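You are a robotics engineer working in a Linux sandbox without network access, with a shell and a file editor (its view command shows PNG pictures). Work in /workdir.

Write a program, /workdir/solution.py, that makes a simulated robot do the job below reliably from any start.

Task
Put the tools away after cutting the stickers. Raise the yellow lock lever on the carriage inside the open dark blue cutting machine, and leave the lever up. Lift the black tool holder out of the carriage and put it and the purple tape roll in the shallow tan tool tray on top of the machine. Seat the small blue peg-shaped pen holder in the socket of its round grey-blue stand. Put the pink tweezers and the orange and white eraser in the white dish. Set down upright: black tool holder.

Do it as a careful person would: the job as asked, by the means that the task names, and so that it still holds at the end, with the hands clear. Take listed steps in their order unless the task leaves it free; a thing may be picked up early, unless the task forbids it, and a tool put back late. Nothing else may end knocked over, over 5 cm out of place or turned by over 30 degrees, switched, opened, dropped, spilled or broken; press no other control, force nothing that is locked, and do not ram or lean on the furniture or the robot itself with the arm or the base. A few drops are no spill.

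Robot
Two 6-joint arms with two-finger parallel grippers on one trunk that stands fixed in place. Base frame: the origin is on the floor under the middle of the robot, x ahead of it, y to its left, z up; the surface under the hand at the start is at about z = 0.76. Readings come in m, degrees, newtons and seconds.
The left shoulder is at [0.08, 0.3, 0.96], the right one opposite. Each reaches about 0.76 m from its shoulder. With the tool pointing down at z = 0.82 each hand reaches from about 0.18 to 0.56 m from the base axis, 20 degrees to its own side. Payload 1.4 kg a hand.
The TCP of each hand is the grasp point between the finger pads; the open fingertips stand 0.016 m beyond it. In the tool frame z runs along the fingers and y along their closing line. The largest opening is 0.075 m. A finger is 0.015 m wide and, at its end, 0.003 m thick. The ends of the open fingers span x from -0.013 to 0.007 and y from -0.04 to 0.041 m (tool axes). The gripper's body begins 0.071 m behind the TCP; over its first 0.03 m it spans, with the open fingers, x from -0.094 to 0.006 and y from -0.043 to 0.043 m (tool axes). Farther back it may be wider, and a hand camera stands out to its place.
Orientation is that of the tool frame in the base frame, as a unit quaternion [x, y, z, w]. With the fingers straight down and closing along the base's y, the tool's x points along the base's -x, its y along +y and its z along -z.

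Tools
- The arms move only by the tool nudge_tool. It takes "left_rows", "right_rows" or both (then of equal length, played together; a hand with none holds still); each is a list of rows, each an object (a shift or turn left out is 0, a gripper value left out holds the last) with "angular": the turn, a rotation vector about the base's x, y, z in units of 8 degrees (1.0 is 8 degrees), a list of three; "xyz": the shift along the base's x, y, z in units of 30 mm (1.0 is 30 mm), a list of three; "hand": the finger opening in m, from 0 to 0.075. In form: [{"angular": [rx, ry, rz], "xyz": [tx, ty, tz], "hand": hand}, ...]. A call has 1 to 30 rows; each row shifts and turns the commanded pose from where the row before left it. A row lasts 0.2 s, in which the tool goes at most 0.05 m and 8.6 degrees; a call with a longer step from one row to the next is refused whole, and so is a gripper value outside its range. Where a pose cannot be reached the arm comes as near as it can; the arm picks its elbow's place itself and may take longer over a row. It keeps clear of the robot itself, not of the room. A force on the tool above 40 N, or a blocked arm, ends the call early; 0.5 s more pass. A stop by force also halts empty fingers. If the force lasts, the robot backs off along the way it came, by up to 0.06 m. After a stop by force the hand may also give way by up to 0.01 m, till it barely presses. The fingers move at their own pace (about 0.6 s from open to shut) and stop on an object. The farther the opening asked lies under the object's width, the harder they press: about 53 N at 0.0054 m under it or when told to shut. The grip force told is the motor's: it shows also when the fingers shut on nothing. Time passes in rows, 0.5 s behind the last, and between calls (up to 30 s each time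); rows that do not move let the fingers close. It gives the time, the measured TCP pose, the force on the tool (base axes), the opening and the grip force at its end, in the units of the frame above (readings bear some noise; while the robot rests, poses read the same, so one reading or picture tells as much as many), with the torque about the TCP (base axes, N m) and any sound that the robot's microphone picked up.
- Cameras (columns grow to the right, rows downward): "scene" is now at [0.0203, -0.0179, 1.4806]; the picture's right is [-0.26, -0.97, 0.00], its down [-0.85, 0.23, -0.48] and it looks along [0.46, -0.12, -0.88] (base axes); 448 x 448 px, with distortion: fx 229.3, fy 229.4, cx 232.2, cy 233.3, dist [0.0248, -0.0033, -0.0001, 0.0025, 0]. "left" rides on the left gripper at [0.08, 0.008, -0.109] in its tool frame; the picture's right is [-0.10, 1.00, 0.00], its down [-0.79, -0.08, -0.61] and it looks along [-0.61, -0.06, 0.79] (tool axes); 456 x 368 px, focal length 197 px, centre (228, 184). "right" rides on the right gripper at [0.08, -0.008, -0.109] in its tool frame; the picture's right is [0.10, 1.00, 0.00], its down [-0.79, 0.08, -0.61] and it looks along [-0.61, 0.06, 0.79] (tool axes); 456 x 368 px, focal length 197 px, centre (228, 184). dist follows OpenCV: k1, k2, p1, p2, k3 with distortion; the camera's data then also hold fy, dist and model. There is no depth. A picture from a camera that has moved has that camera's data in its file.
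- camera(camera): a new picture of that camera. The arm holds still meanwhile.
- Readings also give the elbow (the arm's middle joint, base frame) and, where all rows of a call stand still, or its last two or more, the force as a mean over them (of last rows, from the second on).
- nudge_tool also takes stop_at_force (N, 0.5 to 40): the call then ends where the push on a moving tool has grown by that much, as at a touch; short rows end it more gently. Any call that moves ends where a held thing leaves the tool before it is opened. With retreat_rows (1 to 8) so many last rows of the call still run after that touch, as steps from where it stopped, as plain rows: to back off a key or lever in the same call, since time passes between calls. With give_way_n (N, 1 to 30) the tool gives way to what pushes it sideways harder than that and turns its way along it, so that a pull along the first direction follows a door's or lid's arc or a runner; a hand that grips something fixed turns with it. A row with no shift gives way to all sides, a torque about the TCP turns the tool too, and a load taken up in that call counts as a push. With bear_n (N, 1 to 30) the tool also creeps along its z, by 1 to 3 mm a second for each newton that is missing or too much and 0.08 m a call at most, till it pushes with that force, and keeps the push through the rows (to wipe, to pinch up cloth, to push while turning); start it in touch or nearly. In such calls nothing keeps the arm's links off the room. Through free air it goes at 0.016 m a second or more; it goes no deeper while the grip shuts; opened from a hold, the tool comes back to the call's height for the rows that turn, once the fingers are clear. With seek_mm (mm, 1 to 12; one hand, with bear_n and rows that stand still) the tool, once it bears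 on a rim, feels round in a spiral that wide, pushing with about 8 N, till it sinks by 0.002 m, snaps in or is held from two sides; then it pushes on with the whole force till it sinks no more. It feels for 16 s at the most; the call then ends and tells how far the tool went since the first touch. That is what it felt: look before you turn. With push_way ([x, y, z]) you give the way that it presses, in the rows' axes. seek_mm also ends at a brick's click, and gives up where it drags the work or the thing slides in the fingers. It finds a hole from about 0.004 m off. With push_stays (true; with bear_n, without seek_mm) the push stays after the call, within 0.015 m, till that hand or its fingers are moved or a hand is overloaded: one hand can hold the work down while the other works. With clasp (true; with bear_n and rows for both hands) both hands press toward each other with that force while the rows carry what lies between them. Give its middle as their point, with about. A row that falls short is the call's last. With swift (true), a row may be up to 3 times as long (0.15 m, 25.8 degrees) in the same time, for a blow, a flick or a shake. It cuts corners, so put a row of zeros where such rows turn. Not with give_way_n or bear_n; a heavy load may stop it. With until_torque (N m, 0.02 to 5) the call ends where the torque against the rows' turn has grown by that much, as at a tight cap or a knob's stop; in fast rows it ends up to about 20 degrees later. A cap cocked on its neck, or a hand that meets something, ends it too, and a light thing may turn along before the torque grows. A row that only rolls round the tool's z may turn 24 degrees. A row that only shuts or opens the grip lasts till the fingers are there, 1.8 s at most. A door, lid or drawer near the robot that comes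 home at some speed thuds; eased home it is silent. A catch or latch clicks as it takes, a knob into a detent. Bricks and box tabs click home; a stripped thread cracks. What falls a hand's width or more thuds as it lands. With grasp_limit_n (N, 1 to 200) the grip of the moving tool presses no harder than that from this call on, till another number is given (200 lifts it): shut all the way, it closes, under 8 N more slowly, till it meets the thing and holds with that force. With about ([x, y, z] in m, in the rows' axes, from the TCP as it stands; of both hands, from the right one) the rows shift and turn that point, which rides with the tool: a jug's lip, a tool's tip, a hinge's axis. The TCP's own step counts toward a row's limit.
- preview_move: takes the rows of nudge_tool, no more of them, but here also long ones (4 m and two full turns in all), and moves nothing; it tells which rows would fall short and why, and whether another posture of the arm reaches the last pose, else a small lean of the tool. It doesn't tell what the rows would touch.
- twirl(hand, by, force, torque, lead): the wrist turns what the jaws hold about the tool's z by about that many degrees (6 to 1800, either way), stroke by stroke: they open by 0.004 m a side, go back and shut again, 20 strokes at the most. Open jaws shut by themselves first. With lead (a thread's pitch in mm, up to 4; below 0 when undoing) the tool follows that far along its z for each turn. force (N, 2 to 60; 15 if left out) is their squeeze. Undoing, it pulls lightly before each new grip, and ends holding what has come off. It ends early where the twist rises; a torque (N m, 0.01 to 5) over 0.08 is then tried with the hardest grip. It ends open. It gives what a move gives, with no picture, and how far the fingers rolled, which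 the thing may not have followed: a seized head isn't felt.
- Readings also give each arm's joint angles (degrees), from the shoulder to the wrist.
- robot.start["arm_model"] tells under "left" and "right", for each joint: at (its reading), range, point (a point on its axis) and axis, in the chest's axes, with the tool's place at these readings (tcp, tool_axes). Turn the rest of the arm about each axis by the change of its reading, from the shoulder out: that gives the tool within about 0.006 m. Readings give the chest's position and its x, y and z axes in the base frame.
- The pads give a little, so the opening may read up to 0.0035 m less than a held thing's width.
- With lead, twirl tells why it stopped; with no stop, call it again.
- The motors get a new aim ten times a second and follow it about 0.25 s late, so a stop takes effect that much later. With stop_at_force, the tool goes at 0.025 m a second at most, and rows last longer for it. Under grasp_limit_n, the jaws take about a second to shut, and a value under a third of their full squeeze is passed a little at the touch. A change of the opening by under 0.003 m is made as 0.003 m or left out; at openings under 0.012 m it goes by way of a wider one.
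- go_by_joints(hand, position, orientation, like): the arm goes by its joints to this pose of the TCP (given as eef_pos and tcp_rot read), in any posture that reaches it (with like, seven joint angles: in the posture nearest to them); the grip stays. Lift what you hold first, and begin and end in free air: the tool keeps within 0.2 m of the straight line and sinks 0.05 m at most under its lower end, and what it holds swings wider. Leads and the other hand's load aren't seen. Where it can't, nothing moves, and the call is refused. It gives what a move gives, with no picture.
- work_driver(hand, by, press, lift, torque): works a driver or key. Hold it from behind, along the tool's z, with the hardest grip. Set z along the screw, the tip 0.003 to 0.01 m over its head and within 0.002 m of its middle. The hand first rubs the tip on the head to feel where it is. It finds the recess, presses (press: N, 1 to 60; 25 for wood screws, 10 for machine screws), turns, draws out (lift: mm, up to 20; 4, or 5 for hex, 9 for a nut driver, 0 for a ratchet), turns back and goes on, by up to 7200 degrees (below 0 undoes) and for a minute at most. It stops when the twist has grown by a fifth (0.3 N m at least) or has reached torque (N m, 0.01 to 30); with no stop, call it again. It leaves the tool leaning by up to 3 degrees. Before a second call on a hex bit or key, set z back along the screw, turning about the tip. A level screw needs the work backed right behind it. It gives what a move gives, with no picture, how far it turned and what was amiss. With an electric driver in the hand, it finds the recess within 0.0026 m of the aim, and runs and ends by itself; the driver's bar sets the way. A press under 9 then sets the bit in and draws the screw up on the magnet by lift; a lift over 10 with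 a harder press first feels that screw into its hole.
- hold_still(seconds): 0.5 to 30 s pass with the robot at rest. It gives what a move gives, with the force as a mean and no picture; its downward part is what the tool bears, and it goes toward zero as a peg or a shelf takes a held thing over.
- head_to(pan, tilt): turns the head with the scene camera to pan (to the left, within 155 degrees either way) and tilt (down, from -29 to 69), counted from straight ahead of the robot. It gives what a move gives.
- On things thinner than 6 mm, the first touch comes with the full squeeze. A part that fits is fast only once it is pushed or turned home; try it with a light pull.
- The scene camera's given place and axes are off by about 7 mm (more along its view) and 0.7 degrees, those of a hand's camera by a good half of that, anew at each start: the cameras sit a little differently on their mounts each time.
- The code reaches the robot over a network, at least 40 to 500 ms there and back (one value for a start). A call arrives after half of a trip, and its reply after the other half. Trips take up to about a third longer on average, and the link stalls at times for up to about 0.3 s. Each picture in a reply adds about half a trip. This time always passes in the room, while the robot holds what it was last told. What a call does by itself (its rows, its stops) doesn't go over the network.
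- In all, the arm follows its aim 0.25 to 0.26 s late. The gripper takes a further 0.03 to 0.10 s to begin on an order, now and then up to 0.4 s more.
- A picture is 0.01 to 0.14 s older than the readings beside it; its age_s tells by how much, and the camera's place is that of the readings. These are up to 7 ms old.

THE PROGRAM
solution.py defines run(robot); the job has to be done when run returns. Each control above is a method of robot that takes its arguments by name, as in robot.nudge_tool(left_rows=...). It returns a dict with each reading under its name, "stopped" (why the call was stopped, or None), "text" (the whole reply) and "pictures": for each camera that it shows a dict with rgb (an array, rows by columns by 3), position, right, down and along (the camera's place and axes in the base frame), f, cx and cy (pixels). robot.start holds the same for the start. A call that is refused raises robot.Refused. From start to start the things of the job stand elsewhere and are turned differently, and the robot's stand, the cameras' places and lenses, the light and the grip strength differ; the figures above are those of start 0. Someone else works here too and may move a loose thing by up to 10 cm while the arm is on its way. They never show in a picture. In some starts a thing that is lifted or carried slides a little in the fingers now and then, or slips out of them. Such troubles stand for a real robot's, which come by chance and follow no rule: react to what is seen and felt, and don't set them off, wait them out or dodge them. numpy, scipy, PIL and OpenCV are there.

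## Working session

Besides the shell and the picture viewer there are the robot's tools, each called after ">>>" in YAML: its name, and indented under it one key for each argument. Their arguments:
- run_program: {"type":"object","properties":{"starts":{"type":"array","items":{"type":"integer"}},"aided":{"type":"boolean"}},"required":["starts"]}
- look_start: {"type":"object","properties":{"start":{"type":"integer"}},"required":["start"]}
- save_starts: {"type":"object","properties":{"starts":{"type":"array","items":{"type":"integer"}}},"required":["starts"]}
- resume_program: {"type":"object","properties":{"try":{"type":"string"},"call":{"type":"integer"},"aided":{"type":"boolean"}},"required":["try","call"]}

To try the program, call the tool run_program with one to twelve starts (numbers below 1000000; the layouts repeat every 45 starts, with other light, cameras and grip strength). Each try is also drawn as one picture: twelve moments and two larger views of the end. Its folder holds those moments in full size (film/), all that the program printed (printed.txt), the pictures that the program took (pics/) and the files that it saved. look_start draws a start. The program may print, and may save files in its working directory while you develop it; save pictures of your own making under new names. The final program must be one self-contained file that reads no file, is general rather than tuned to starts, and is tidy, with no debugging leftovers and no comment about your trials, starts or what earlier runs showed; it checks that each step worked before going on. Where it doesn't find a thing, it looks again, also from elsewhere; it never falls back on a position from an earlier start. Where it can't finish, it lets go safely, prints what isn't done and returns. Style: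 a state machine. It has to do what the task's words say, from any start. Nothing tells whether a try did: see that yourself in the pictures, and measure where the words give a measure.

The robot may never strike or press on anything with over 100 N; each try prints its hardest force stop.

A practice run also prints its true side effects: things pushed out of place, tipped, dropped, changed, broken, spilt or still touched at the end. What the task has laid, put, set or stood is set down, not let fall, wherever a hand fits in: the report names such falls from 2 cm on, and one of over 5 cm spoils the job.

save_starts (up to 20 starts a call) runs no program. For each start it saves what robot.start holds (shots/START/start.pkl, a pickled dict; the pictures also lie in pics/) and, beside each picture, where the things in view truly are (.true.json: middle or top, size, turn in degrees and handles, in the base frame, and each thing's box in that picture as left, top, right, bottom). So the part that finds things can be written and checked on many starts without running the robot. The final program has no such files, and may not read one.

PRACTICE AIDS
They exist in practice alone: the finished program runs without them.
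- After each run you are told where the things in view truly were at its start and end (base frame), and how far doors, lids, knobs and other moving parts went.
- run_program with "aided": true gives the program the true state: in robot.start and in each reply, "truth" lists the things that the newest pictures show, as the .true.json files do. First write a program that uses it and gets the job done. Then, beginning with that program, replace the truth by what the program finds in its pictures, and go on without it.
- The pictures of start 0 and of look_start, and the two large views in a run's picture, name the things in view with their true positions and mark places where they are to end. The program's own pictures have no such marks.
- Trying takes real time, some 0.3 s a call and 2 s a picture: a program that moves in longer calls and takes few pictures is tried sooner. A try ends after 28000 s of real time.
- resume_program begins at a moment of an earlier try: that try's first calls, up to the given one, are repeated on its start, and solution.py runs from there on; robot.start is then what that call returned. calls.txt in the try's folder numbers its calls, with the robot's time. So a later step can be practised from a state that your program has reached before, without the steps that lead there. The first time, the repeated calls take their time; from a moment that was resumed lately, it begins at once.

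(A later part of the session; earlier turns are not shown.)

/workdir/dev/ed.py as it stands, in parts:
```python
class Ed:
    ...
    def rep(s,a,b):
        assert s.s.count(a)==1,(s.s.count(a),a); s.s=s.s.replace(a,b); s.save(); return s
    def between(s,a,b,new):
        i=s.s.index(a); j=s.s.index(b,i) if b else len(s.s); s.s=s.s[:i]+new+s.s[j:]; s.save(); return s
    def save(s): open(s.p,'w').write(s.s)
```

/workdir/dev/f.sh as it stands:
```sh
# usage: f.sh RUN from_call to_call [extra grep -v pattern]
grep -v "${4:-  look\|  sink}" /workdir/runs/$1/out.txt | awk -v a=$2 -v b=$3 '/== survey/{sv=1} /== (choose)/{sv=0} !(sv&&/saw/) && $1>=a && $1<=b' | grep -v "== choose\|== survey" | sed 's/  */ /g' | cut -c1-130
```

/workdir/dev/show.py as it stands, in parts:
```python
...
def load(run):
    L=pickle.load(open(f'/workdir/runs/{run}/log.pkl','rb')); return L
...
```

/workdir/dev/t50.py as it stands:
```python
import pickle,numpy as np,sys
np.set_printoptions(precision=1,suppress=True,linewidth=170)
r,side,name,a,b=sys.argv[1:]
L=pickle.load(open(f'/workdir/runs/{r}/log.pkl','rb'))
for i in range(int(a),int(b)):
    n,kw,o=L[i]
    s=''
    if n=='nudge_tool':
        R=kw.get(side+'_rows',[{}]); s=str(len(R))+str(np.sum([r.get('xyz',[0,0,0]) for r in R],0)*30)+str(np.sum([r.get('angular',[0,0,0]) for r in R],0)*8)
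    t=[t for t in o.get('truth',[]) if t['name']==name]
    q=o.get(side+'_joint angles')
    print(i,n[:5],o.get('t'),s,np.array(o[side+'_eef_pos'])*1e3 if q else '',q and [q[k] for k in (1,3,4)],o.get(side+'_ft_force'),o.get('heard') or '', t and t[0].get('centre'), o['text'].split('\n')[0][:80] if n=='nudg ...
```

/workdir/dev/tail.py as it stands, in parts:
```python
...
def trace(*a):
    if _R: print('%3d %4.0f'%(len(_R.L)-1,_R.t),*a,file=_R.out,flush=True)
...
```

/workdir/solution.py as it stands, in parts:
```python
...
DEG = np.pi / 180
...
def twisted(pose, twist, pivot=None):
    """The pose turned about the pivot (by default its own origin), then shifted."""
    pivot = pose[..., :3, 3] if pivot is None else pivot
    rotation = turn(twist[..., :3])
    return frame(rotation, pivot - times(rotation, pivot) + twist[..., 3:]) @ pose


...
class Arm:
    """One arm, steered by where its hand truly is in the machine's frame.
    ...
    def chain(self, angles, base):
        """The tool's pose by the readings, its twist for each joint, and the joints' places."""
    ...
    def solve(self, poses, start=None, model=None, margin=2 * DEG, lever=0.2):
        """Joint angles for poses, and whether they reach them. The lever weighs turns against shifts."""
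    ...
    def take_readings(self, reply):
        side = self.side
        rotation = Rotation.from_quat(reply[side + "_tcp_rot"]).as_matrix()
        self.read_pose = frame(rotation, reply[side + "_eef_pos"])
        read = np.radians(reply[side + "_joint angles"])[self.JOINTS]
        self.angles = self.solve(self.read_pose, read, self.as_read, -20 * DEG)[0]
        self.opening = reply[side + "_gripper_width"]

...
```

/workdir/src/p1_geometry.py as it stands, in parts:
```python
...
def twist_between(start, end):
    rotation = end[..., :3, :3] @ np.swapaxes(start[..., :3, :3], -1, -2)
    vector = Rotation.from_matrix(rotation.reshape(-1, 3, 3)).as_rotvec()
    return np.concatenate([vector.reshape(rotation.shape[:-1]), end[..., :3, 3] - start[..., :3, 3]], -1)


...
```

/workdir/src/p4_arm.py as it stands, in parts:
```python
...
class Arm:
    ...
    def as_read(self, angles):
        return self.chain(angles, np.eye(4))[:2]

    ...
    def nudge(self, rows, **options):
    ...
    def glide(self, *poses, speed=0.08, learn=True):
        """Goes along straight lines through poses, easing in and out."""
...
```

```bash
cd /workdir && bash dev/f.sh 021_start24 140 200 "  sink"
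```

```text
140 252 == approach tweezers
142 261 travelled 15/22 [-285.8 -203. 1000. ] [ 0. -0.3 -0.3 -0.5 0.6 0.7]
143 261 look right True 0.92 121 [ -2.6 -0.7 0.9 -11.1 2.9 0.6]
143 261 saw tweezers 0.88* [-225 -184 763] hd 79 err [1. 0.5]
143 261 plan right 79/30/r-12
144 265 travelled 79/30/r-12 [-238.8 -186.5 839.2] [-0.3 0.2 0. -1.6 -0.4 -1.7]
145 265 look right True 0.91 139 [-0.4 0. 0. 0.4 0.7 0.8]
145 265 saw tweezers 0.89* [-226 -184 763] hd 80 err [0.5 0.8]
145 265 == grasp tweezers
148 269 look right True 0.92 127 [-0.1 0. -0. -0.1 0.5 -0.1]
148 269 saw tweezers 0.92* [-226 -184 764] hd 80 err [0.3 0.8]
153 276 closing [ 0.1 -0.1 -0.2 0.3 0.2 1.7]
154 277 closed 0.0 [ 0.1 -0.1 -0.1 0.2 0.5 1.6]
155 278 SETBACK the fingers did not get the tweezers
155 278 == recover tweezers
160 290 == approach tweezers
162 299 travelled 15/22 [-270.2 -231.9 930. ] [-0. 0. 0.1 -0.6 0.2 -0.1]
164 300 look right True 1.00 130 [ 0. -0.1 -0.1 -0.2 -0.4 0.5]
164 300 saw tweezers 0.80* [-204 -187 764] hd 84 err [0.6 0.7]
164 300 SETBACK there is no way to take the tweezers
164 300 == recover tweezers
168 310 == approach tweezers
170 319 travelled 15/22 [-269.4 -230.5 930. ] [ 0. 0.4 0.1 -0.9 0. -3. ]
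171 319 look right True 0.99 126 [-0. 0. 0.1 -0.3 0.1 -0. ]
171 319 not seen tweezers 0.53 [ 17.9 -450.4 763. ]
171 319 saw tweezers 0.98* [-204 -188 763] hd 84 err [ 0.8 -0. ]
171 319 SETBACK there is no way to take the tweezers
171 319 == recover tweezers
175 329 not seen tweezers 0.41 [-208.3 -212.7 763. ]
175 329 == approach tweezers
177 338 travelled 15/22 [-262.2 -203.5 930. ] [ 0.1 0.3 -0.3 -1.6 -1. -0.5]
178 338 look right True 1.00 141 [ 0. -0. -0. -0. 0. 0.2]
178 338 saw tweezers 0.90* [-204 -188 763] hd 84 err [0.9 0.4]
178 338 SETBACK there is no way to take the tweezers
178 338 == recover tweezers
182 347 not seen tweezers 0.43 [-209. -210. 763.]
182 347 == approach tweezers
184 356 travelled 15/22 [-262. -203.1 930. ] [ 0.1 0.1 0.1 -1.2 -0.3 -0.7]
185 356 look right True 1.00 141 [-0. 0. -0.1 0.1 -0.2 -0.1]
185 356 saw tweezers 0.94* [-204 -188 763] hd 84 err [0.8 0.3]
185 356 SETBACK there is no way to take the tweezers
185 356 == recover tweezers
189 366 == approach tweezers
191 375 travelled 15/22 [-268.7 -233.9 930. ] [-0.1 0.1 0.4 0.2 0.2 0.5]
192 375 look right True 1.00 130 [ 0. 0. -0. -0.2 -0.3 0.1]
192 375 not seen tweezers None
192 375 saw tweezers 0.87* [-205 -194 763] hd 84 err [-0.2 -5.6]
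192 375 SETBACK there is no way to take the tweezers
192 375 == recover tweezers
196 384 == approach tweezers
198 393 travelled 15/22 [-263.1 -209.1 930. ] [ 0. -0. -0.2 1.1 -0.8 -0.1]
199 393 look right True 1.00 144 [-0.1 0. -0. -0.1 0.1 0.1]
199 393 saw tweezers 0.92* [-204 -189 763] hd 84 err [ 0.6 -1. ]
199 393 SETBACK there is no way to take the tweezers
199 393 == recover tweezers
```

```bash
cd /workdir && grep -h "plan " runs/021_start12/out.txt | head -12; python dev/t50.py 021_start12 left "holder stand" 218 229 | cut -c1-190; python dev/t50.py 021_start12 left "washi tape" 151 163 | cut -c1-190;  bash dev/f.sh 021_start12 175 190 "zzz"
```

```text
 67  151 plan left -10/66
104  234 plan left -0/77
136  305 plan left -20/47
173  393 plan left -10/26
195  440 plan left -40/26
235  521 plan right 102/29
264  585 plan right -47/26
218 nudge 481.4 4[ 0.2  3.3 -0.2][ 0.3  0.1 -0.2] [485.1 157.1 822.9] [36.6, 92.7, 30.0] [5.1, -1.7, -1.5]  None 
219 nudge 483.0 3[-0.2 -0.  -0.1][0. 0. 0.] [484.9 158.1 822.7] [36.6, 92.7, 30.1] [1.2, -0.4, -0.2]  None 
220 nudge 484.6 4[  0.2   1.5 -13.2][0.4 0.  0.7] [486.8 158.4 817.6] [37.0, 93.4, 28.5] [-1.6, 0.8, 0.8]  None 
221 nudge 486.9 7[ 1.6 -2.1 -9.3][-0.4 -0.2 -0.7] [488.9 157.2 809.4] [38.0, 93.8, 26.7] [0.3, -0.4, 1.1]  None 
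222 nudge 488.1 2[-2.8  0.7 -3.3][1.  1.5 0. ] [486.4 157.6 805.3] [38.8, 93.4, 27.5] [-5.0, 2.0, 0.5]  None 
223 nudge 489.5 2[0 0 0][0 0 0] [485.4 157.9 803.9] [39.1, 93.1, 27.9] [-4.9, 1.3, 0.3]  None 
224 nudge 491.6 6[-7.   2.2 21.6][ 0.2  0.7 -0. ] [474.5 161.  813.8] [37.8, 92.5, 32.4] [-0.1, -0.1, -3.0]  None 
225 nudge 493.4 5[-12.1   3.8  20. ][0.8 2.4 0. ] [462.7 164.8 834. ] [35.4, 91.2, 38.4] [2.5, -0.4, -1.9]  None 
226 nudge 496.6 11[-32.6   7.2  74. ][ -3.5 -12.8   5.4] [432.9 171.6 914.1] [12.0, 108.5, 30.6] [4.1, -0.3, 1.0]  None 
227 nudge 498.1 2[0 0 0][0 0 0] [432.9 171.5 914.1] [12.0, 108.4, 30.6] [1.8, 1.1, -0.5]  None 
228 camer None   None None  None 
151 nudge 331.5 9[-10.7  -5.1  49.9][-0.4  0.  -0.1] [545.6 492.8 811.6] [46.5, 85.4, 17.7] [4.9, 2.8, -2.0]  [0.543, 0.496, 0.809] 
152 nudge 338.5 30[ 253.2 -368.3  130.7][ -4.8 -37.    6.1] [800.1 125.8 968.3] [74.1, 28.5, -6.4] [-1.5, 0.2, 1.7]  [0.781, 0.126, 0.997] 
153 nudge 340.6 6[ -1.8   0.4 -27.9][0.  0.1 0. ] [797.1 126.9 927.1] [74.8, 34.7, -11.4] [4.0, -0.7, 0.2]  [0.784, 0.125, 0.942] 
154 camer None   None None  [0.784, 0.125, 0.942] 
155 nudge 343.2 6[  7.   -5.  -27.5][-0.2 -1.  -0.1] [804.7 122.9 896.5] [83.4, 24.2, -9.6] [-3.5, 1.4, 1.5]  [0.79, 0.122, 0.93] 
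156 nudge 344.5 2[-2.5 -0.8 10.9][-0.3 -1.  -0.6] [806.6 122.2 932.7] [78.1, 32.9, -19.4] [-4.1, 1.3, 1.3]  [0.78, 0.125, 0.913] 
157 nudge 348.1 13[ -4.3   0.8 -47.4][ 1.7  6.8 -0.1] [803.2 122.2 873. ] [87.1, 19.9, -6.9] [9.0, -1.1, -3.1]  [0.784, 0.122, 0.907] 
158 nudge 350.8 9[ 0.9  2.2 36.9][-0.9 -4.1  0.8] [803.8 123.6 936.8] [76.3, 33.9, -17.1] [-16.9, 4.8, 3.0]  [0.777, 0.125, 0.915] 
159 nudge 357.5 29[  0.3   5.9 -24.1][ 1.   1.2 -0.1] [800.6 126.2 890.3] [79.7, 33.4, -15.3] [-5.6, 1.2, 1.9]  [0.786, 0.121, 0.907] 
160 nudge 359.5 5[-1.2 -6.3 -2.2][-0.7 -0.  -0.3] [800.1 123.8 889.6] [79.8, 33.5, -15.6] [-15.9, 4.4, 3.2]  [0.786, 0.121, 0.907] 
161 nudge 360.8 2[-1.3  2.2 11.7][ 0.3 -0.4  0.2] [799.1 124.3 890.4] [79.1, 35.0, -16.7] [-1.5, 1.0, -0.1]  [0.786, 0.121, 0.907] 
162 nudge 362.3 2[0 0 0][0 0 0] [797.6 126.2 884.6] [78.9, 35.3, -15.5] [-7.8, 1.4, 0.2]  [0.791, 0.12, 0.893] 
175 396 look left True 0.96 64 [-0. 0. -0. -0.5 0.5 0. ]
175 396 saw pen holder 1.00* [-312 150 784] hd -0 err [ 0.9 -0.6]
175 396 == grasp pen holder
178 400 look left False 0.66 42 [0. 0. 0. 0. 0. 0.]
178 400 saw pen holder 0.87* [-311 150 783] hd -0 err [ 1.7 -0.8]
185 412 closing [ 0.5 1.1 -0. -2.9 0.8 -7.2]
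186 414 closed 25.5 [ 0.3 1.2 -0.1 -2.7 1.3 -7.1]
187 415 SETBACK the fingers did not get the pen holder
187 415 == recover pen holder
```

```bash
cd /workdir && python dev/t50.py 021_start12 left "pen holder" 174 188 | cut -c1-190; python dev/t50.py 021_start12 left "pen holder" 197 207 | cut -c1-190; cat dev/t19.py
```

```text
174 nudge 395.7 6[ 44.8  -9.9 -64.6][ 0.5 -3.   5.3] [396.5 210.7 855.6] [14.9, 116.7, 29.3] [1.2, 0.6, 1.1]  [0.416, 0.201, 0.785] 
175 camer None   None None  [0.416, 0.201, 0.785] 
176 nudge 397.7 2[0 0 0][0 0 0] [396.5 210.8 854.3] [15.1, 116.9, 29.0] [-1.4, 0.7, 0.8]  [0.416, 0.201, 0.785] 
177 nudge 399.8 6[  8.3  -3.4 -36.4][-0.2 -0.4 -0.2] [406.5 207.2 818.6] [20.9, 118.4, 21.0] [4.9, -0.2, 1.3]  [0.416, 0.201, 0.785] 
178 camer None   None None  [0.416, 0.201, 0.785] 
179 nudge 402.1 4[ 4.1 -0.7  6.1][-0.4 -1.2  0.2] [406.4 207.5 818. ] [20.9, 118.6, 20.8] [2.0, -0.3, -1.3]  [0.416, 0.201, 0.785] 
180 nudge 403.8 4[-0.5  0.1 -0.1][ 0.   0.1 -0. ] [407.  207.6 818.4] [20.9, 118.6, 20.7] [1.5, -0.5, -1.4]  [0.416, 0.201, 0.785] 
181 nudge 405.4 4[ 0.7 -1.3  0.2][-0.4 -0.1 -0.3] [407.4 206.7 818.3] [20.9, 118.6, 20.5] [1.6, 0.7, -1.7]  [0.416, 0.201, 0.785] 
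182 nudge 407.5 6[  2.6   0.7 -27.2][0.7 0.7 0.2] [412. 206. 797.] [24.7, 119.0, 16.5] [-0.7, 1.2, 1.4]  [0.416, 0.201, 0.785] 
183 nudge 409.1 4[ 1.4 -2.3  5.6][-0.8 -0.6 -0.1] [412.2 204.6 797.5] [24.6, 119.1, 16.2] [2.7, 0.3, -0.9]  [0.416, 0.201, 0.785] 
184 nudge 410.8 4[-0.7  1.8 -0.8][0.5 0.  0.1] [411.  205.3 796.2] [24.7, 119.3, 16.1] [0.6, 1.9, 0.8]  [0.416, 0.201, 0.785] 
185 nudge 412.4 4[ 2.  -0.6  0.9][-0.1 -0.4  0. ] [411.7 205.4 796.6] [24.6, 119.3, 16.1] [-1.3, 0.8, -0.8]  [0.416, 0.201, 0.785] 
186 nudge 413.9 2[0 0 0][0 0 0] [411.9 205.8 796.7] [24.6, 119.2, 16.1] [-0.3, 0.5, 0.5]  [0.416, 0.201, 0.785] 
187 nudge 415.3 2[0 0 0][0 0 0] [411.8 205.6 796.8] [24.6, 119.3, 16.1] [-0.4, 0.1, -0.6]  [0.416, 0.201, 0.785] 
197 camer None   None None  [0.416, 0.201, 0.785] 
198 nudge 444.6 2[0 0 0][0 0 0] [401.1 209.8 860. ] [15.8, 114.5, 32.0] [-1.9, -0.7, 1.0]  [0.416, 0.201, 0.785] 
199 nudge 446.6 6[  5.8  -2.6 -37.1][-0.5  0.2  0.7] [409.2 208.1 825.4] [21.0, 116.6, 24.4] [-0.7, -0.9, 2.8]  [0.416, 0.201, 0.785] 
200 camer None   None None  [0.416, 0.201, 0.785] 
201 nudge 449.5 7[  6.1  -0.5 -20.7][ 0.2 -0.6 -0.8] [413.9 206.7 803.1] [24.6, 117.6, 19.5] [-1.4, -0.3, 1.8]  [0.416, 0.201, 0.785] 
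202 nudge 450.9 3[-5.2  0.6  0.5][-0.1  1.3  0.6] [409.9 207.4 802. ] [24.6, 117.7, 20.2] [0.7, -0.7, 1.5]  [0.416, 0.201, 0.785] 
203 nudge 452.3 3[ 8.8 -1.4  3.1][-0.2 -1.9 -0.5] [413.4 205.8 803. ] [24.6, 117.7, 19.4] [0.4, 0.2, 0.1]  [0.416, 0.201, 0.785] 
204 nudge 453.5 2[-4.5  0.3  0.9][-0.   1.1  0.5] [412.  207.  802.7] [24.5, 117.6, 19.8] [3.2, -1.4, -1.4]  [0.416, 0.201, 0.785] 
205 nudge 455.0 2[0 0 0][0 0 0] [410.5 207.1 802.8] [24.6, 117.5, 20.5] [-2.9, 0.6, 0.2]  [0.415, 0.199, 0.785] 
206 nudge 457.6 9[-12.6   3.5  42.3][ 1.1  0.7 -0.6] [394.6 211.  838.9] [18.4, 116.2, 29.8] [-0.3, 0.1, -2.9]  [0.399, 0.205, 0.82] 
import pickle,sys,numpy as np
L=pickle.load(open(f'/workdir/runs/{sys.argv[1]}/log.pkl','rb'))
s=sys.argv[2]
for i in range(int(sys.argv[3]),int(sys.argv[4])+1):
    n,kw,o=L[i]
    if isinstance(o,str): print(i,n,o); continue
    if n!='camera': print(i,n[:5],len(kw.get(s+'_rows',[])),o[s+'_joint angles'],o[s+'_ft_force'],o[s+'_ft_torque'],o[s+'_gripper_width'],o['stopped'] or '')
```

```bash
cd /workdir && cat > dev/t51.py <<'EOF'
import pickle,numpy as np,sys,glob,types
sys.path.insert(0,'/workdir')
import solution as S
from solution import *
np.set_printoptions(precision=2,suppress=True,linewidth=170)
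rows=[]
for ri,d in enumerate(sorted(glob.glob('/workdir/runs/018_*')+glob.glob('/workdir/runs/02[01]_*'))):
    L=pickle.load(open(d+'/log.pkl','rb'))
    for si,side in enumerate(('left','right')):
        a=Arm(types.SimpleNamespace(start=L[0][2]),side); P=a.read_pose.copy(); cmd=a.angles.copy(); prev=a.angles.copy()
        for i,(n,kw,o) in enumerate(L):
            if n!='nudge_tool' or isinstance(o,str) or side+'_rows' not in kw: continue
            path=[cmd]
            for r in kw[side+'_rows']:
                P=twisted(P,np.r_[np.array(r.get('angular',[0,0,0]))*8*DEG,np.array(r.get('xyz',[0,0,0]))*.03])
            a.take_readings(o)
            c,ok=a.solve(P,a.angles,a.as_read,-20*DEG)
            if o['stopped'] or not ok or abs(c-a.angles).max()>6*DEG: break
            # last direction of command
            Pb=P
            for r in kw[side+'_rows'][::-1][:3]:
                Pb=twisted(Pb,-np.r_[np.array(r.get('angular',[0,0,0]))*8*DEG,np.array(r.get('xyz',[0,0,0]))*.03])
            cb=a.solve(Pb,c,a.as_read,-20*DEG)[0]
            pose,J,hubs=a.chain(a.angles,np.eye(4))
            rows.append(np.r_[ri,si,i,len(kw[side+'_rows']),np.degrees(a.angles),np.degrees(c-a.angles),np.degrees(a.angles-prev),np.degrees(c-cb),J[5],o[side+'_gripper_force']])
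            cmd=c; prev=a.angles.copy()
np.save('/workdir/dev/lag.npy',np.array(rows)); print(len(rows))
EOF
export OMP_NUM_THREADS=1; time python dev/t51.py
cat > dev/t52.py <<'EOF'
import numpy as np,cv2
R=np.load('/workdir/dev/lag.npy')
q,lag,mv,last,Jz=R[:,4:10],R[:,10:16],R[:,16:22],R[:,22:28],R[:,28:34]
img=np.full((900,1200,3),255,np.uint8)
for j in range(6):
    ok=(abs(mv[:,j])>1)&(abs(last[:,j])>.15)&(mv[:,j]*last[:,j]>0)
    x=Jz[:,j] if j in(1,2,3) else q[:,j]
    x0,x1=np.percentile(x[ok],[0,100]); ox,oy=(j%2)*600,(j//2)*300
    for v in(-2,-1,0,1,2): cv2.line(img,(ox+20,int(oy+150-v*60)),(ox+580,int(oy+150-v*60)),(200,200,200))
    for k in np.nonzero(ok)[0]:
        cv2.circle(img,(int(ox+20+560*(x[k]-x0)/(x1-x0)),int(oy+150-np.clip(lag[k,j],-2.4,2.4)*60)),2,(0,0,255) if mv[k,j]>0 else (255,0,0),-1)
    cv2.putText(img,'j%d %.2f..%.2f'%(j,x0,x1),(ox+20,oy+20),0,.6,(0,0,0))
cv2.imwrite('/workdir/view/a.png',img)
EOF
python dev/t52.py
```

```text
3656
real	0m11.574s
user	0m7.736s
sys	0m0.396s
```

View /workdir/view/a.png

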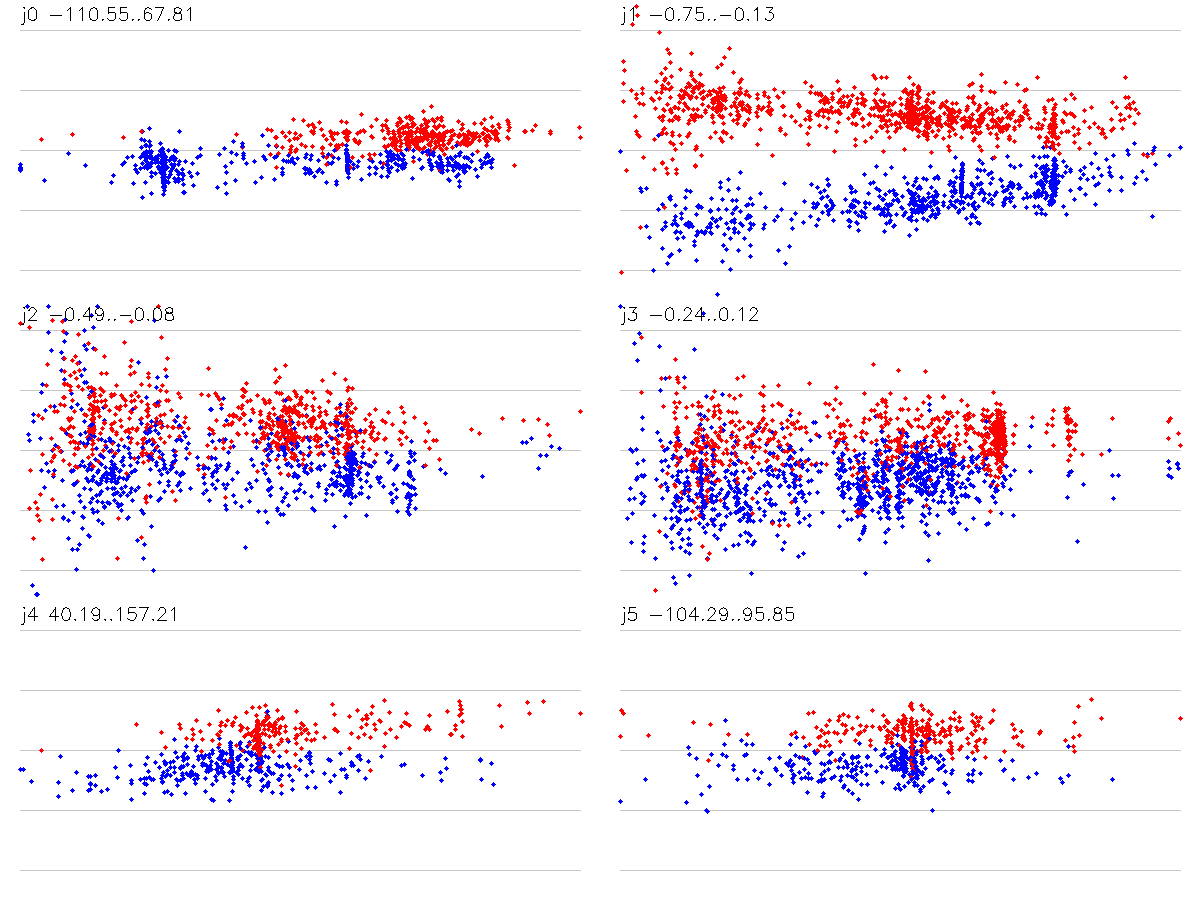

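```bash
cd /workdir && cat > dev/t52.py <<'EOF'
import numpy as np,cv2
R=np.load('/workdir/dev/lag.npy')
R=R[(R[:,1]==0)&(R[:,0]<7)]
q,lag,mv,last,Jz=R[:,4:10],R[:,10:16],R[:,16:22],R[:,22:28],R[:,28:34]
img=np.full((1000,1400,3),255,np.uint8)
for n,j in enumerate((1,2,3)):
    ok=(abs(mv[:,j])>.4)&(abs(last[:,j])>.1)&(mv[:,j]*last[:,j]>0)
    ox,oy=0,n*270
    for v in(-2,-1,0,1,2): cv2.line(img,(0,int(oy+140-v*60)),(1400,int(oy+140-v*60)),(200,200,200))
    for k in np.nonzero(ok)[0]:
        cv2.circle(img,(int(1400*k/len(R)),int(oy+140-np.clip(lag[k,j],-2.3,2.3)*60)),2,(0,0,255) if mv[k,j]>0 else (255,0,0),-1)
for k in range(len(R)):
    cv2.circle(img,(int(1400*k/len(R)),int(1000-q[k,2]*1.4)),1,(0,0,0),-1)
    if k and R[k,0]!=R[k-1,0]: cv2.line(img,(int(1400*k/len(R)),0),(int(1400*k/len(R)),1000),(0,150,0))
cv2.imwrite('/workdir/view/a.png',img)
EOF
python dev/t52.py
```

```text
(no output)
```

View /workdir/view/a.png

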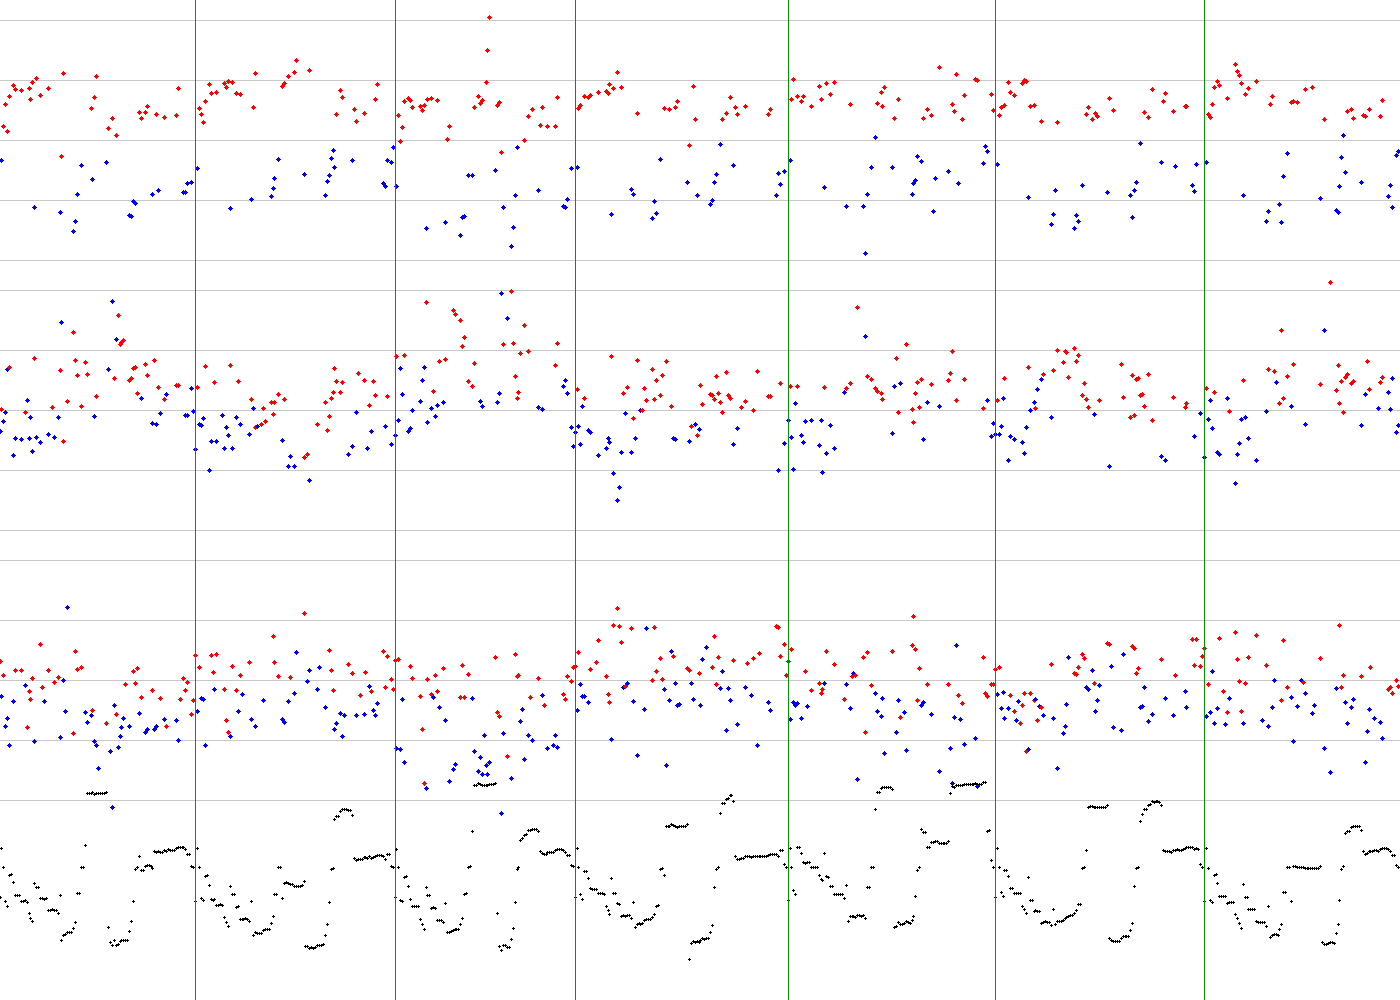

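```bash
cd /workdir && cat > dev/t53.py <<'EOF'
import numpy as np
np.set_printoptions(precision=3,suppress=True,linewidth=170)
R=np.load('/workdir/dev/lag.npy')
q,lag,mv,last,Jz=R[:,4:10],R[:,10:16],R[:,16:22],R[:,22:28],R[:,28:34]
F0=np.array([0.22, 0.9, 0.6, 0.5, 0.3, 0.35])
ok=(abs(mv)>.2)&(abs(last)>.05)&(mv*last>0)
def ev(gb,gf,F,load=0,clip=.5):
    E=np.full(lag.shape,np.nan); key=None; Fs=[]
    for k in range(len(R)):
        if key!=tuple(R[k,:2]):
            if key: Fs.append(f)
            key=tuple(R[k,:2]); b=np.zeros(6); f=F.copy(); lw=np.zeros(6)
        w=np.sign(mv[k]); sc=np.ones(6); sc[1]=1+load*(abs(Jz[k,1])/.45-1); sc[2]=1+load*.5*(abs(Jz[k,2])/.3-1)
        e=lag[k]-(b+w*f*sc); 
        E[k]=np.where(ok[k],e,np.nan)
        e=np.clip(e,-clip*F0,clip*F0)*ok[k]
        b+=gb*e; f+=gf*e*w*((w!=lw) if gf!=gb else 1); lw=np.where(ok[k],w,lw)
    small=abs(mv).max(1)<6
    print(gb,gf,load,clip,'med',np.nanmedian(abs(E[small]),0),'p90',np.nanpercentile(abs(E[small]),90,0),np.median(Fs,0))
ev(.25,.25,F0)
F=np.array([.22,.72,.4,.3,.28,.3])
for a in [(.25,.25,F),(.5,0,F),(.5,0,F,.8),(.7,0,F,.8,1),(.5,.1,F,.8,1),(.7,.1,F,.8,1),(.85,.1,F,.8,1.5),(.7,.1,F,1,1),(.7,.1,F,.5,1),(.7,.2,F,.8,1)]: ev(*a)
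EOF
python dev/t53.py
```

```text
0.25 0.25 0 0.5 med [0.101 0.179 0.232 0.256 0.141 0.139] p90 [0.229 0.506 0.697 0.73  0.346 0.316] [0.187 0.619 0.357 0.367 0.203 0.187]
0.25 0.25 0 0.5 med [0.101 0.18  0.226 0.254 0.142 0.137] p90 [0.229 0.511 0.693 0.725 0.342 0.309] [0.187 0.619 0.357 0.366 0.203 0.187]
0.5 0 0 0.5 med [0.104 0.184 0.235 0.254 0.166 0.195] p90 [0.25  0.494 0.669 0.708 0.357 0.369] [0.22 0.72 0.4  0.3  0.28 0.3 ]
0.5 0 0.8 0.5 med [0.104 0.17  0.233 0.254 0.166 0.195] p90 [0.25  0.49  0.683 0.708 0.357 0.369] [0.22 0.72 0.4  0.3  0.28 0.3 ]
0.7 0 0.8 1 med [0.102 0.17  0.248 0.268 0.176 0.203] p90 [0.274 0.5   0.742 0.71  0.399 0.418] [0.22 0.72 0.4  0.3  0.28 0.3 ]
0.5 0.1 0.8 1 med [0.096 0.174 0.224 0.263 0.166 0.161] p90 [0.247 0.499 0.686 0.72  0.342 0.333] [0.189 0.716 0.353 0.32  0.225 0.211]
0.7 0.1 0.8 1 med [0.094 0.177 0.229 0.267 0.173 0.16 ] p90 [0.257 0.513 0.7   0.739 0.371 0.355] [0.186 0.716 0.34  0.333 0.222 0.201]
0.85 0.1 0.8 1.5 med [0.11  0.19  0.251 0.288 0.186 0.171] p90 [0.286 0.552 0.75  0.784 0.403 0.38 ] [0.174 0.722 0.296 0.321 0.212 0.196]
0.7 0.1 1 1 med [0.094 0.183 0.232 0.267 0.173 0.16 ] p90 [0.257 0.514 0.707 0.739 0.371 0.355] [0.186 0.727 0.336 0.333 0.222 0.201]
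0.7 0.1 0.5 1 med [0.094 0.178 0.227 0.267 0.173 0.16 ] p90 [0.257 0.523 0.699 0.739 0.371 0.355] [0.186 0.69  0.344 0.333 0.222 0.201]
0.7 0.2 0.8 1 med [0.096 0.186 0.245 0.279 0.168 0.155] p90 [0.257 0.533 0.704 0.753 0.369 0.349] [0.18  0.721 0.343 0.346 0.207 0.205]
```

```bash
cd /workdir && cat > dev/t54.py <<'EOF'
import pickle,numpy as np,sys,glob,re
for d in sorted(sum((glob.glob(f'/workdir/runs/{p}_*') for p in sys.argv[1:]),[])):
    L=pickle.load(open(d+'/log.pkl','rb'))
    st=[(int(l.split()[0]),' '.join(l.split()[3:5])) for l in open(d+'/out.txt') if ' == ' in l]
    m={}
    for i,(n,kw,o) in enumerate(L):
        if n=='nudge_tool' and not isinstance(o,str):
            s='left' if 'left_rows' in kw else 'right'; e=o[s+'_joint angles'][3]
            k=[x for j,x in st if j<i][-1]
            if e<33: m[k]=min(m.get(k,99),e)
    if m: print(d.split('/')[-1],m)
EOF
python dev/t54.py 018 020 021; cat dev/sim.py | head -80
```

```text
018_start16 {'carry tape': 28.9}
018_start20 {'set_down tape': 27.8}
020_start12 {'unlock lever': 21.8, 'set_down tape': 30.2}
020_start2 {'carry eraser': 23.7, 'set_down eraser': 21.9}
021_start12 {'unlock lever': 21.2, 'set_down black': 25.0, 'carry tape': 28.5, 'set_down tape': 19.9}
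021_start2 {'set_down eraser': 27.5}
"""Kinematic dry run of the job with ideal sight. usage: sim.py mode starts...  (mode: 0 plain, 1 things moved, 2 dropped anywhere)"""
from t12 import *
import core,io,contextlib,copy as _c
G_=core.__dict__
def simulate(s,mode,verbose=False):
    rng=np.random.default_rng(s*7+mode); A,th=world(s%45); B=A[0].base; S=pickle.load(open(f'/workdir/shots/{s%45}/start.pkl','rb'))
    class R:
        class Refused(Exception): pass
        start=S
        def head_to(s,**k): pass
        def camera(s,**k): return dict(pictures=dict(scene=S['pictures']['scene']))
    for k,p in ((TAPE,(-.2,.35)),(PEN,(-.25,.25)),(TWEEZERS,(-.3,-.15)),(ERASER,(-.3,-.3)),(DISH,(-.18,-.38))): th.setdefault(k,Sighting(k,frame(origin=[*p,.76]),.76,1))
    def free(k,p,r): return -.36<p[0] and (p[0]<-.203-r or abs(p[1])>.267+r) and all(apart(p,o.middle)>r+(.065 if o.kind is DISH else .05) for o in th.values() if o.kind is not k)
    def shove(k,lie):
        for _ in range(200):
            p=th[k].middle+yawed(rng.uniform(0,360))@[rng.uniform(.03,.1),0,0]
            if free(k,p,.065 if k in(DISH,TWEEZERS) else .035):
                P=frame(yawed(rng.uniform(0,360) if k in(TWEEZERS,ERASER) or lie else 0),[*p[:2],.76])
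                th[k]=Sighting(k,P@frame(turn([0,73*DEG,0]),[-.024,0,.0043]) if lie else P,.76,1); return
    if mode:
        for k in (TAPE,PEN,TWEEZERS,ERASER,STAND,DISH): shove(k,k is PEN and (mode==2 or not th[k].upright))
    job=Job(R()); log=[]; worst={}
    G_['trace']=lambda *a: log.append(' '.join(map(str,a)))
    G_['lever_angle']=lambda p,c: 75*any('sweep' in l for l in log)
    def setup(arm):
        true=rng.normal(size=21)*np.sqrt(np.diag(arm.doubt))*np.r_[np.ones(12),.3,.3,.5,np.zeros(6)]
        def follow(path,learn=True):
            if job.chore is LEVER and not learn: log.append('sweep'); arm.clicks+=1
            if job.located:
                keep=arm.errors; arm.errors=true; P=arm.as_true(np.array(path))[0]; arm.errors=keep
                obs=FURNITURE+[block(*b,B) for b in ROBOT_STAND]+[p for o in th.values() if o.kind is not job.chore and not(o.kind is TWEEZERS and job.chore is ERASER) for p in prisms(o)]
                g=gaps(P,hand_spheres(arm,arm.opening),obs); key=[l for l in log if l.startswith('==')][-1]
                worst[key]=min(worst.get(key,1),g[:,8:].min()+.009*('grasp' in key or 'down' in key or 'aside' in key))
            arm.angles=arm.command=np.array(path)[-1]
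        def look():
            arm.errors=true+rng.normal(size=21)*np.r_[np.full(6,.1*DEG),np.zeros(15)]; arm.oriented=True; return types.SimpleNamespace(pose=arm.pose@arm.mount,hand=True)
        def fingers(o,f=0):
            arm.opening=job.plan.load.grip.width if o==0 and job.chore is not LEVER else o
        arm.follow,arm.look,arm.fingers,arm.relax,arm.calibrate_camera=follow,look,fingers,lambda:0,lambda:True
    for a in job.arms: setup(a)
    def place(p):
        for a in job.arms: a.base=B
        x,y,_=apply(inverse(B),[-.15,0,0]); job.direction,job.located=np.arctan2(y,x)/DEG,True; return True
    def notice(k,p): job.things[k]=th[k]; return True
    lay=job.lay_down; dropped=[]
    def lay_down(b):
        lay(b); th[job.chore]=job.things[job.chore]; log.append('laid %s %s z%.0f'%(job.chore.name[:4],desc(job.release),th[job.chore].middle[2]*1e3))
    hover=job.hover
    def hover2(t):
        if mode==2 and job.chore is HOLDER and not dropped:
            dropped.append(1); job.arm.opening=0; p=[(-.04,rng.uniform(-.03,.05),.792),(rng.uniform(-.18,-.09),rng.uniform(-.1,.2),COVER_TOP),(.074,rng.uniform(.03,.17),TRAY_FLOOR),(-.26,rng.uniform(-.1,0),.76)][s%4]
            th[HOLDER]=Sighting(HOLDER,frame(yawed(rng.uniform(0,360)),p)@frame(turn([0,73*DEG,0]),[-.024,0,.0043]),p[2],1); log.append('laid DROP %s hd %.0f'%(np.round(np.array(p)*1e3),heading_of(th[HOLDER].pose)))
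        return hover(t)
    job.place_head_camera,job.notice,job.lay_down,job.hover=place,notice,lay_down,hover2; job.find_carriage=lambda:job.arm.look()
    job.is_placed=lambda k,p: [l for l in log if l.startswith('==')][-1].startswith('== check')
    t0=time.time()
    with contextlib.redirect_stdout(io.StringIO()): job.run()
    if verbose: print('\n'.join(log))
    bad=Counter(l[8:] for l in log if l.startswith('SETBACK') and 'no longer' not in l)
    out=[l[5:] if l.startswith('laid') else l[5]+l[l.rindex(' '):] for l in log if l.startswith(('laid','plan','poke'))]
    print(s,'OK' if len(job.done)==6 else 'FAIL','%.0fs'%(time.time()-t0),' '.join(out) if verbose or os.environ.get('V') else [o for o in out if 'DROP' in o] or '',dict(bad) or '',{k[3:]:round(v*1e3) for k,v in worst.items() if v<-.003} or '','aside %d'%sum('== put_aside' in l for l in log),'stretch %.0f'%max([0]+[max(map(float,l.split('[')[1].strip(']').split()[:3])) for l in log if 'stretch' in l]),flush=True)
import os
for s in sys.argv[2:]: simulate(int(s.rstrip('v')),int(sys.argv[1]),s.endswith('v'))
```

```bash
cd /workdir && cp -r src src_bak6 && cat dev/ed.py && python - <<'EOF'
import sys; sys.path.insert(0,'dev')
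from ed import Ed
e=Ed(4)
e.rep('''    STRAIGHTEST_ELBOW = 21 * DEG
''','''    STRAIGHTEST_ELBOW = 21 * DEG
    # The readings trail an elbow that is nearly straight, so at these angles it bends so little in a row.
    ELBOW_PACE = np.array([(24, 30, 36, 44), (0.25, 0.5, 1.5, 9)]) * DEG
''')
e.between('''        poses, rows = self.as_read(np.array(commands))[0], []
''','''    def glide(''','''        poses, elbows = self.as_read(np.array(commands))[0], np.r_[self.angles[2], path[:, 2]]
        steps = twist_between(poses[:-1], poses[1:])
        sizes = np.c_[np.linalg.norm(steps.reshape(-1, 2, 3), axis=2) / [8.3 * DEG, 0.048],
                      abs(np.diff(elbows)) / np.interp(np.minimum(elbows[1:], elbows[:-1]), *self.ELBOW_PACE)]
        rows = [row(step / parts) for step, parts in zip(steps, 1 + sizes.max(1).astype(int)) for _ in range(parts)]
        rows += [{}] * 6 * bool(elbows[-3:].min() < 33 * DEG)
        start = self.angles
        for first in range(0, len(rows), 30):
            self.nudge(rows[first:first + 30])
        self.command = commands[-1]
        behind = self.command - self.angles - lead
        if learn and abs(behind).max() > 4.5 * DEG:
            trace("  resync", np.degrees(behind))  # dev
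            self.command = self.angles + lead
        elif learn:
            driven = (lead == self.lag) & (np.maximum(abs(self.angles - start), abs(anchor - start)) > 0.15 * DEG)
            self.lag += (0.25 * driven.any(0) + 0.3 * driven) * np.clip(behind, -self.FRICTION / 2, self.FRICTION / 2)

''')
e.rep('''        self.nudge([{"angular": (step[:3] / (16 * DEG)).tolist(), "xyz": (step[3:] / 0.06).tolist()}] * 2)''','''        self.nudge([row(step / 2)] * 2)''')
e.rep('''def eased(seconds):''','''def row(twist):
    return {"angular": (twist[:3] / (8 * DEG)).tolist(), "xyz": (twist[3:] / 0.03).tolist()}


def eased(seconds):''')
e.rep('''        for _ in range(3):
            if np.linalg.norm(pose[:3, 3] - self.pose[:3, 3]) > tolerance:
''','''        for slack in (1, 1, 1, 2, 2, 2):
            if np.linalg.norm(pose[:3, 3] - self.pose[:3, 3]) > slack * tolerance:
''')
e.rep('''FRICTION = np.array([0.22, 0.9, 0.6, 0.5, 0.3, 0.35]) * DEG''','''FRICTION = np.array([0.22, 0.8, 0.5, 0.45, 0.28, 0.3]) * DEG''')
EOF
grep -n "row\b" src/p[5-7]*.py | head; sed -n '/def follow/,/def glide/p' src/p4*
```

```text
class Ed:
    def __init__(s,n):
        import glob; s.p=glob.glob(f'/workdir/src/p{n}_*.py')[0] if isinstance(n,int) else n; s.s=open(s.p).read()
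    def rep(s,a,b):
        assert s.s.count(a)==1,(s.s.count(a),a); s.s=s.s.replace(a,b); s.save(); return s
    def between(s,a,b,new):
        i=s.s.index(a); j=s.s.index(b,i) if b else len(s.s); s.s=s.s[:i]+new+s.s[j:]; s.save(); return s
    def save(s): open(s.p,'w').write(s.s)
src/p7_job.py:15:# The nib's way round the socket's wall, a point for each row; it draws the loose stand to its middle.
src/p7_job.py:16:STIRRING = np.array([yawed(30 * row) @ [np.interp(row, (0, 2, 12, 27, 29), (2, 5.5, 4.8, 4.3, 0)), 0, 20.5]
src/p7_job.py:17:                     for row in range(30)]) * MM
src/p7_job.py:466:                + [row for kind, thing in self.things.items() if kind not in left_out for row in prisms(thing)])
    def follow(self, path, learn=True):
        """Goes through joint angles, one a row, leading each joint by what its friction takes."""
        joints = np.arange(6)
        lead, anchor, commands = self.command - self.angles, self.angles, [self.command]
        for angles in path:
            moving, way = abs(angles - anchor) > 0.08 * DEG, (angles > anchor).astype(int)
            lead = np.where(moving, self.lag[way, joints], np.clip(lead, *(0.8 * self.lag)))
            anchor = np.where(moving, angles, anchor)
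            commands.append(anchor + lead)
        poses, elbows = self.as_read(np.array(commands))[0], np.r_[self.angles[2], path[:, 2]]
        steps = twist_between(poses[:-1], poses[1:])
        sizes = np.c_[np.linalg.norm(steps.reshape(-1, 2, 3), axis=2) / [8.3 * DEG, 0.048],
                      abs(np.diff(elbows)) / np.interp(np.minimum(elbows[1:], elbows[:-1]), *self.ELBOW_PACE)]
        rows = [row(step / parts) for step, parts in zip(steps, 1 + sizes.max(1).astype(int)) for _ in range(parts)]
        rows += [{}] * 6 * bool(elbows[-3:].min() < 33 * DEG)
        start = self.angles
        for first in range(0, len(rows), 30):
            self.nudge(rows[first:first + 30])
        self.command = commands[-1]
        behind = self.command - self.angles - lead
        if learn and abs(behind).max() > 4.5 * DEG:
            trace("  resync", np.degrees(behind))  # dev
            self.command = self.angles + lead
        elif learn:
            driven = (lead == self.lag) & (np.maximum(abs(self.angles - start), abs(anchor - start)) > 0.15 * DEG)
            self.lag += (0.25 * driven.any(0) + 0.3 * driven) * np.clip(behind, -self.FRICTION / 2, self.FRICTION / 2)

    def glide(self, *poses, speed=0.08, learn=True):
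```

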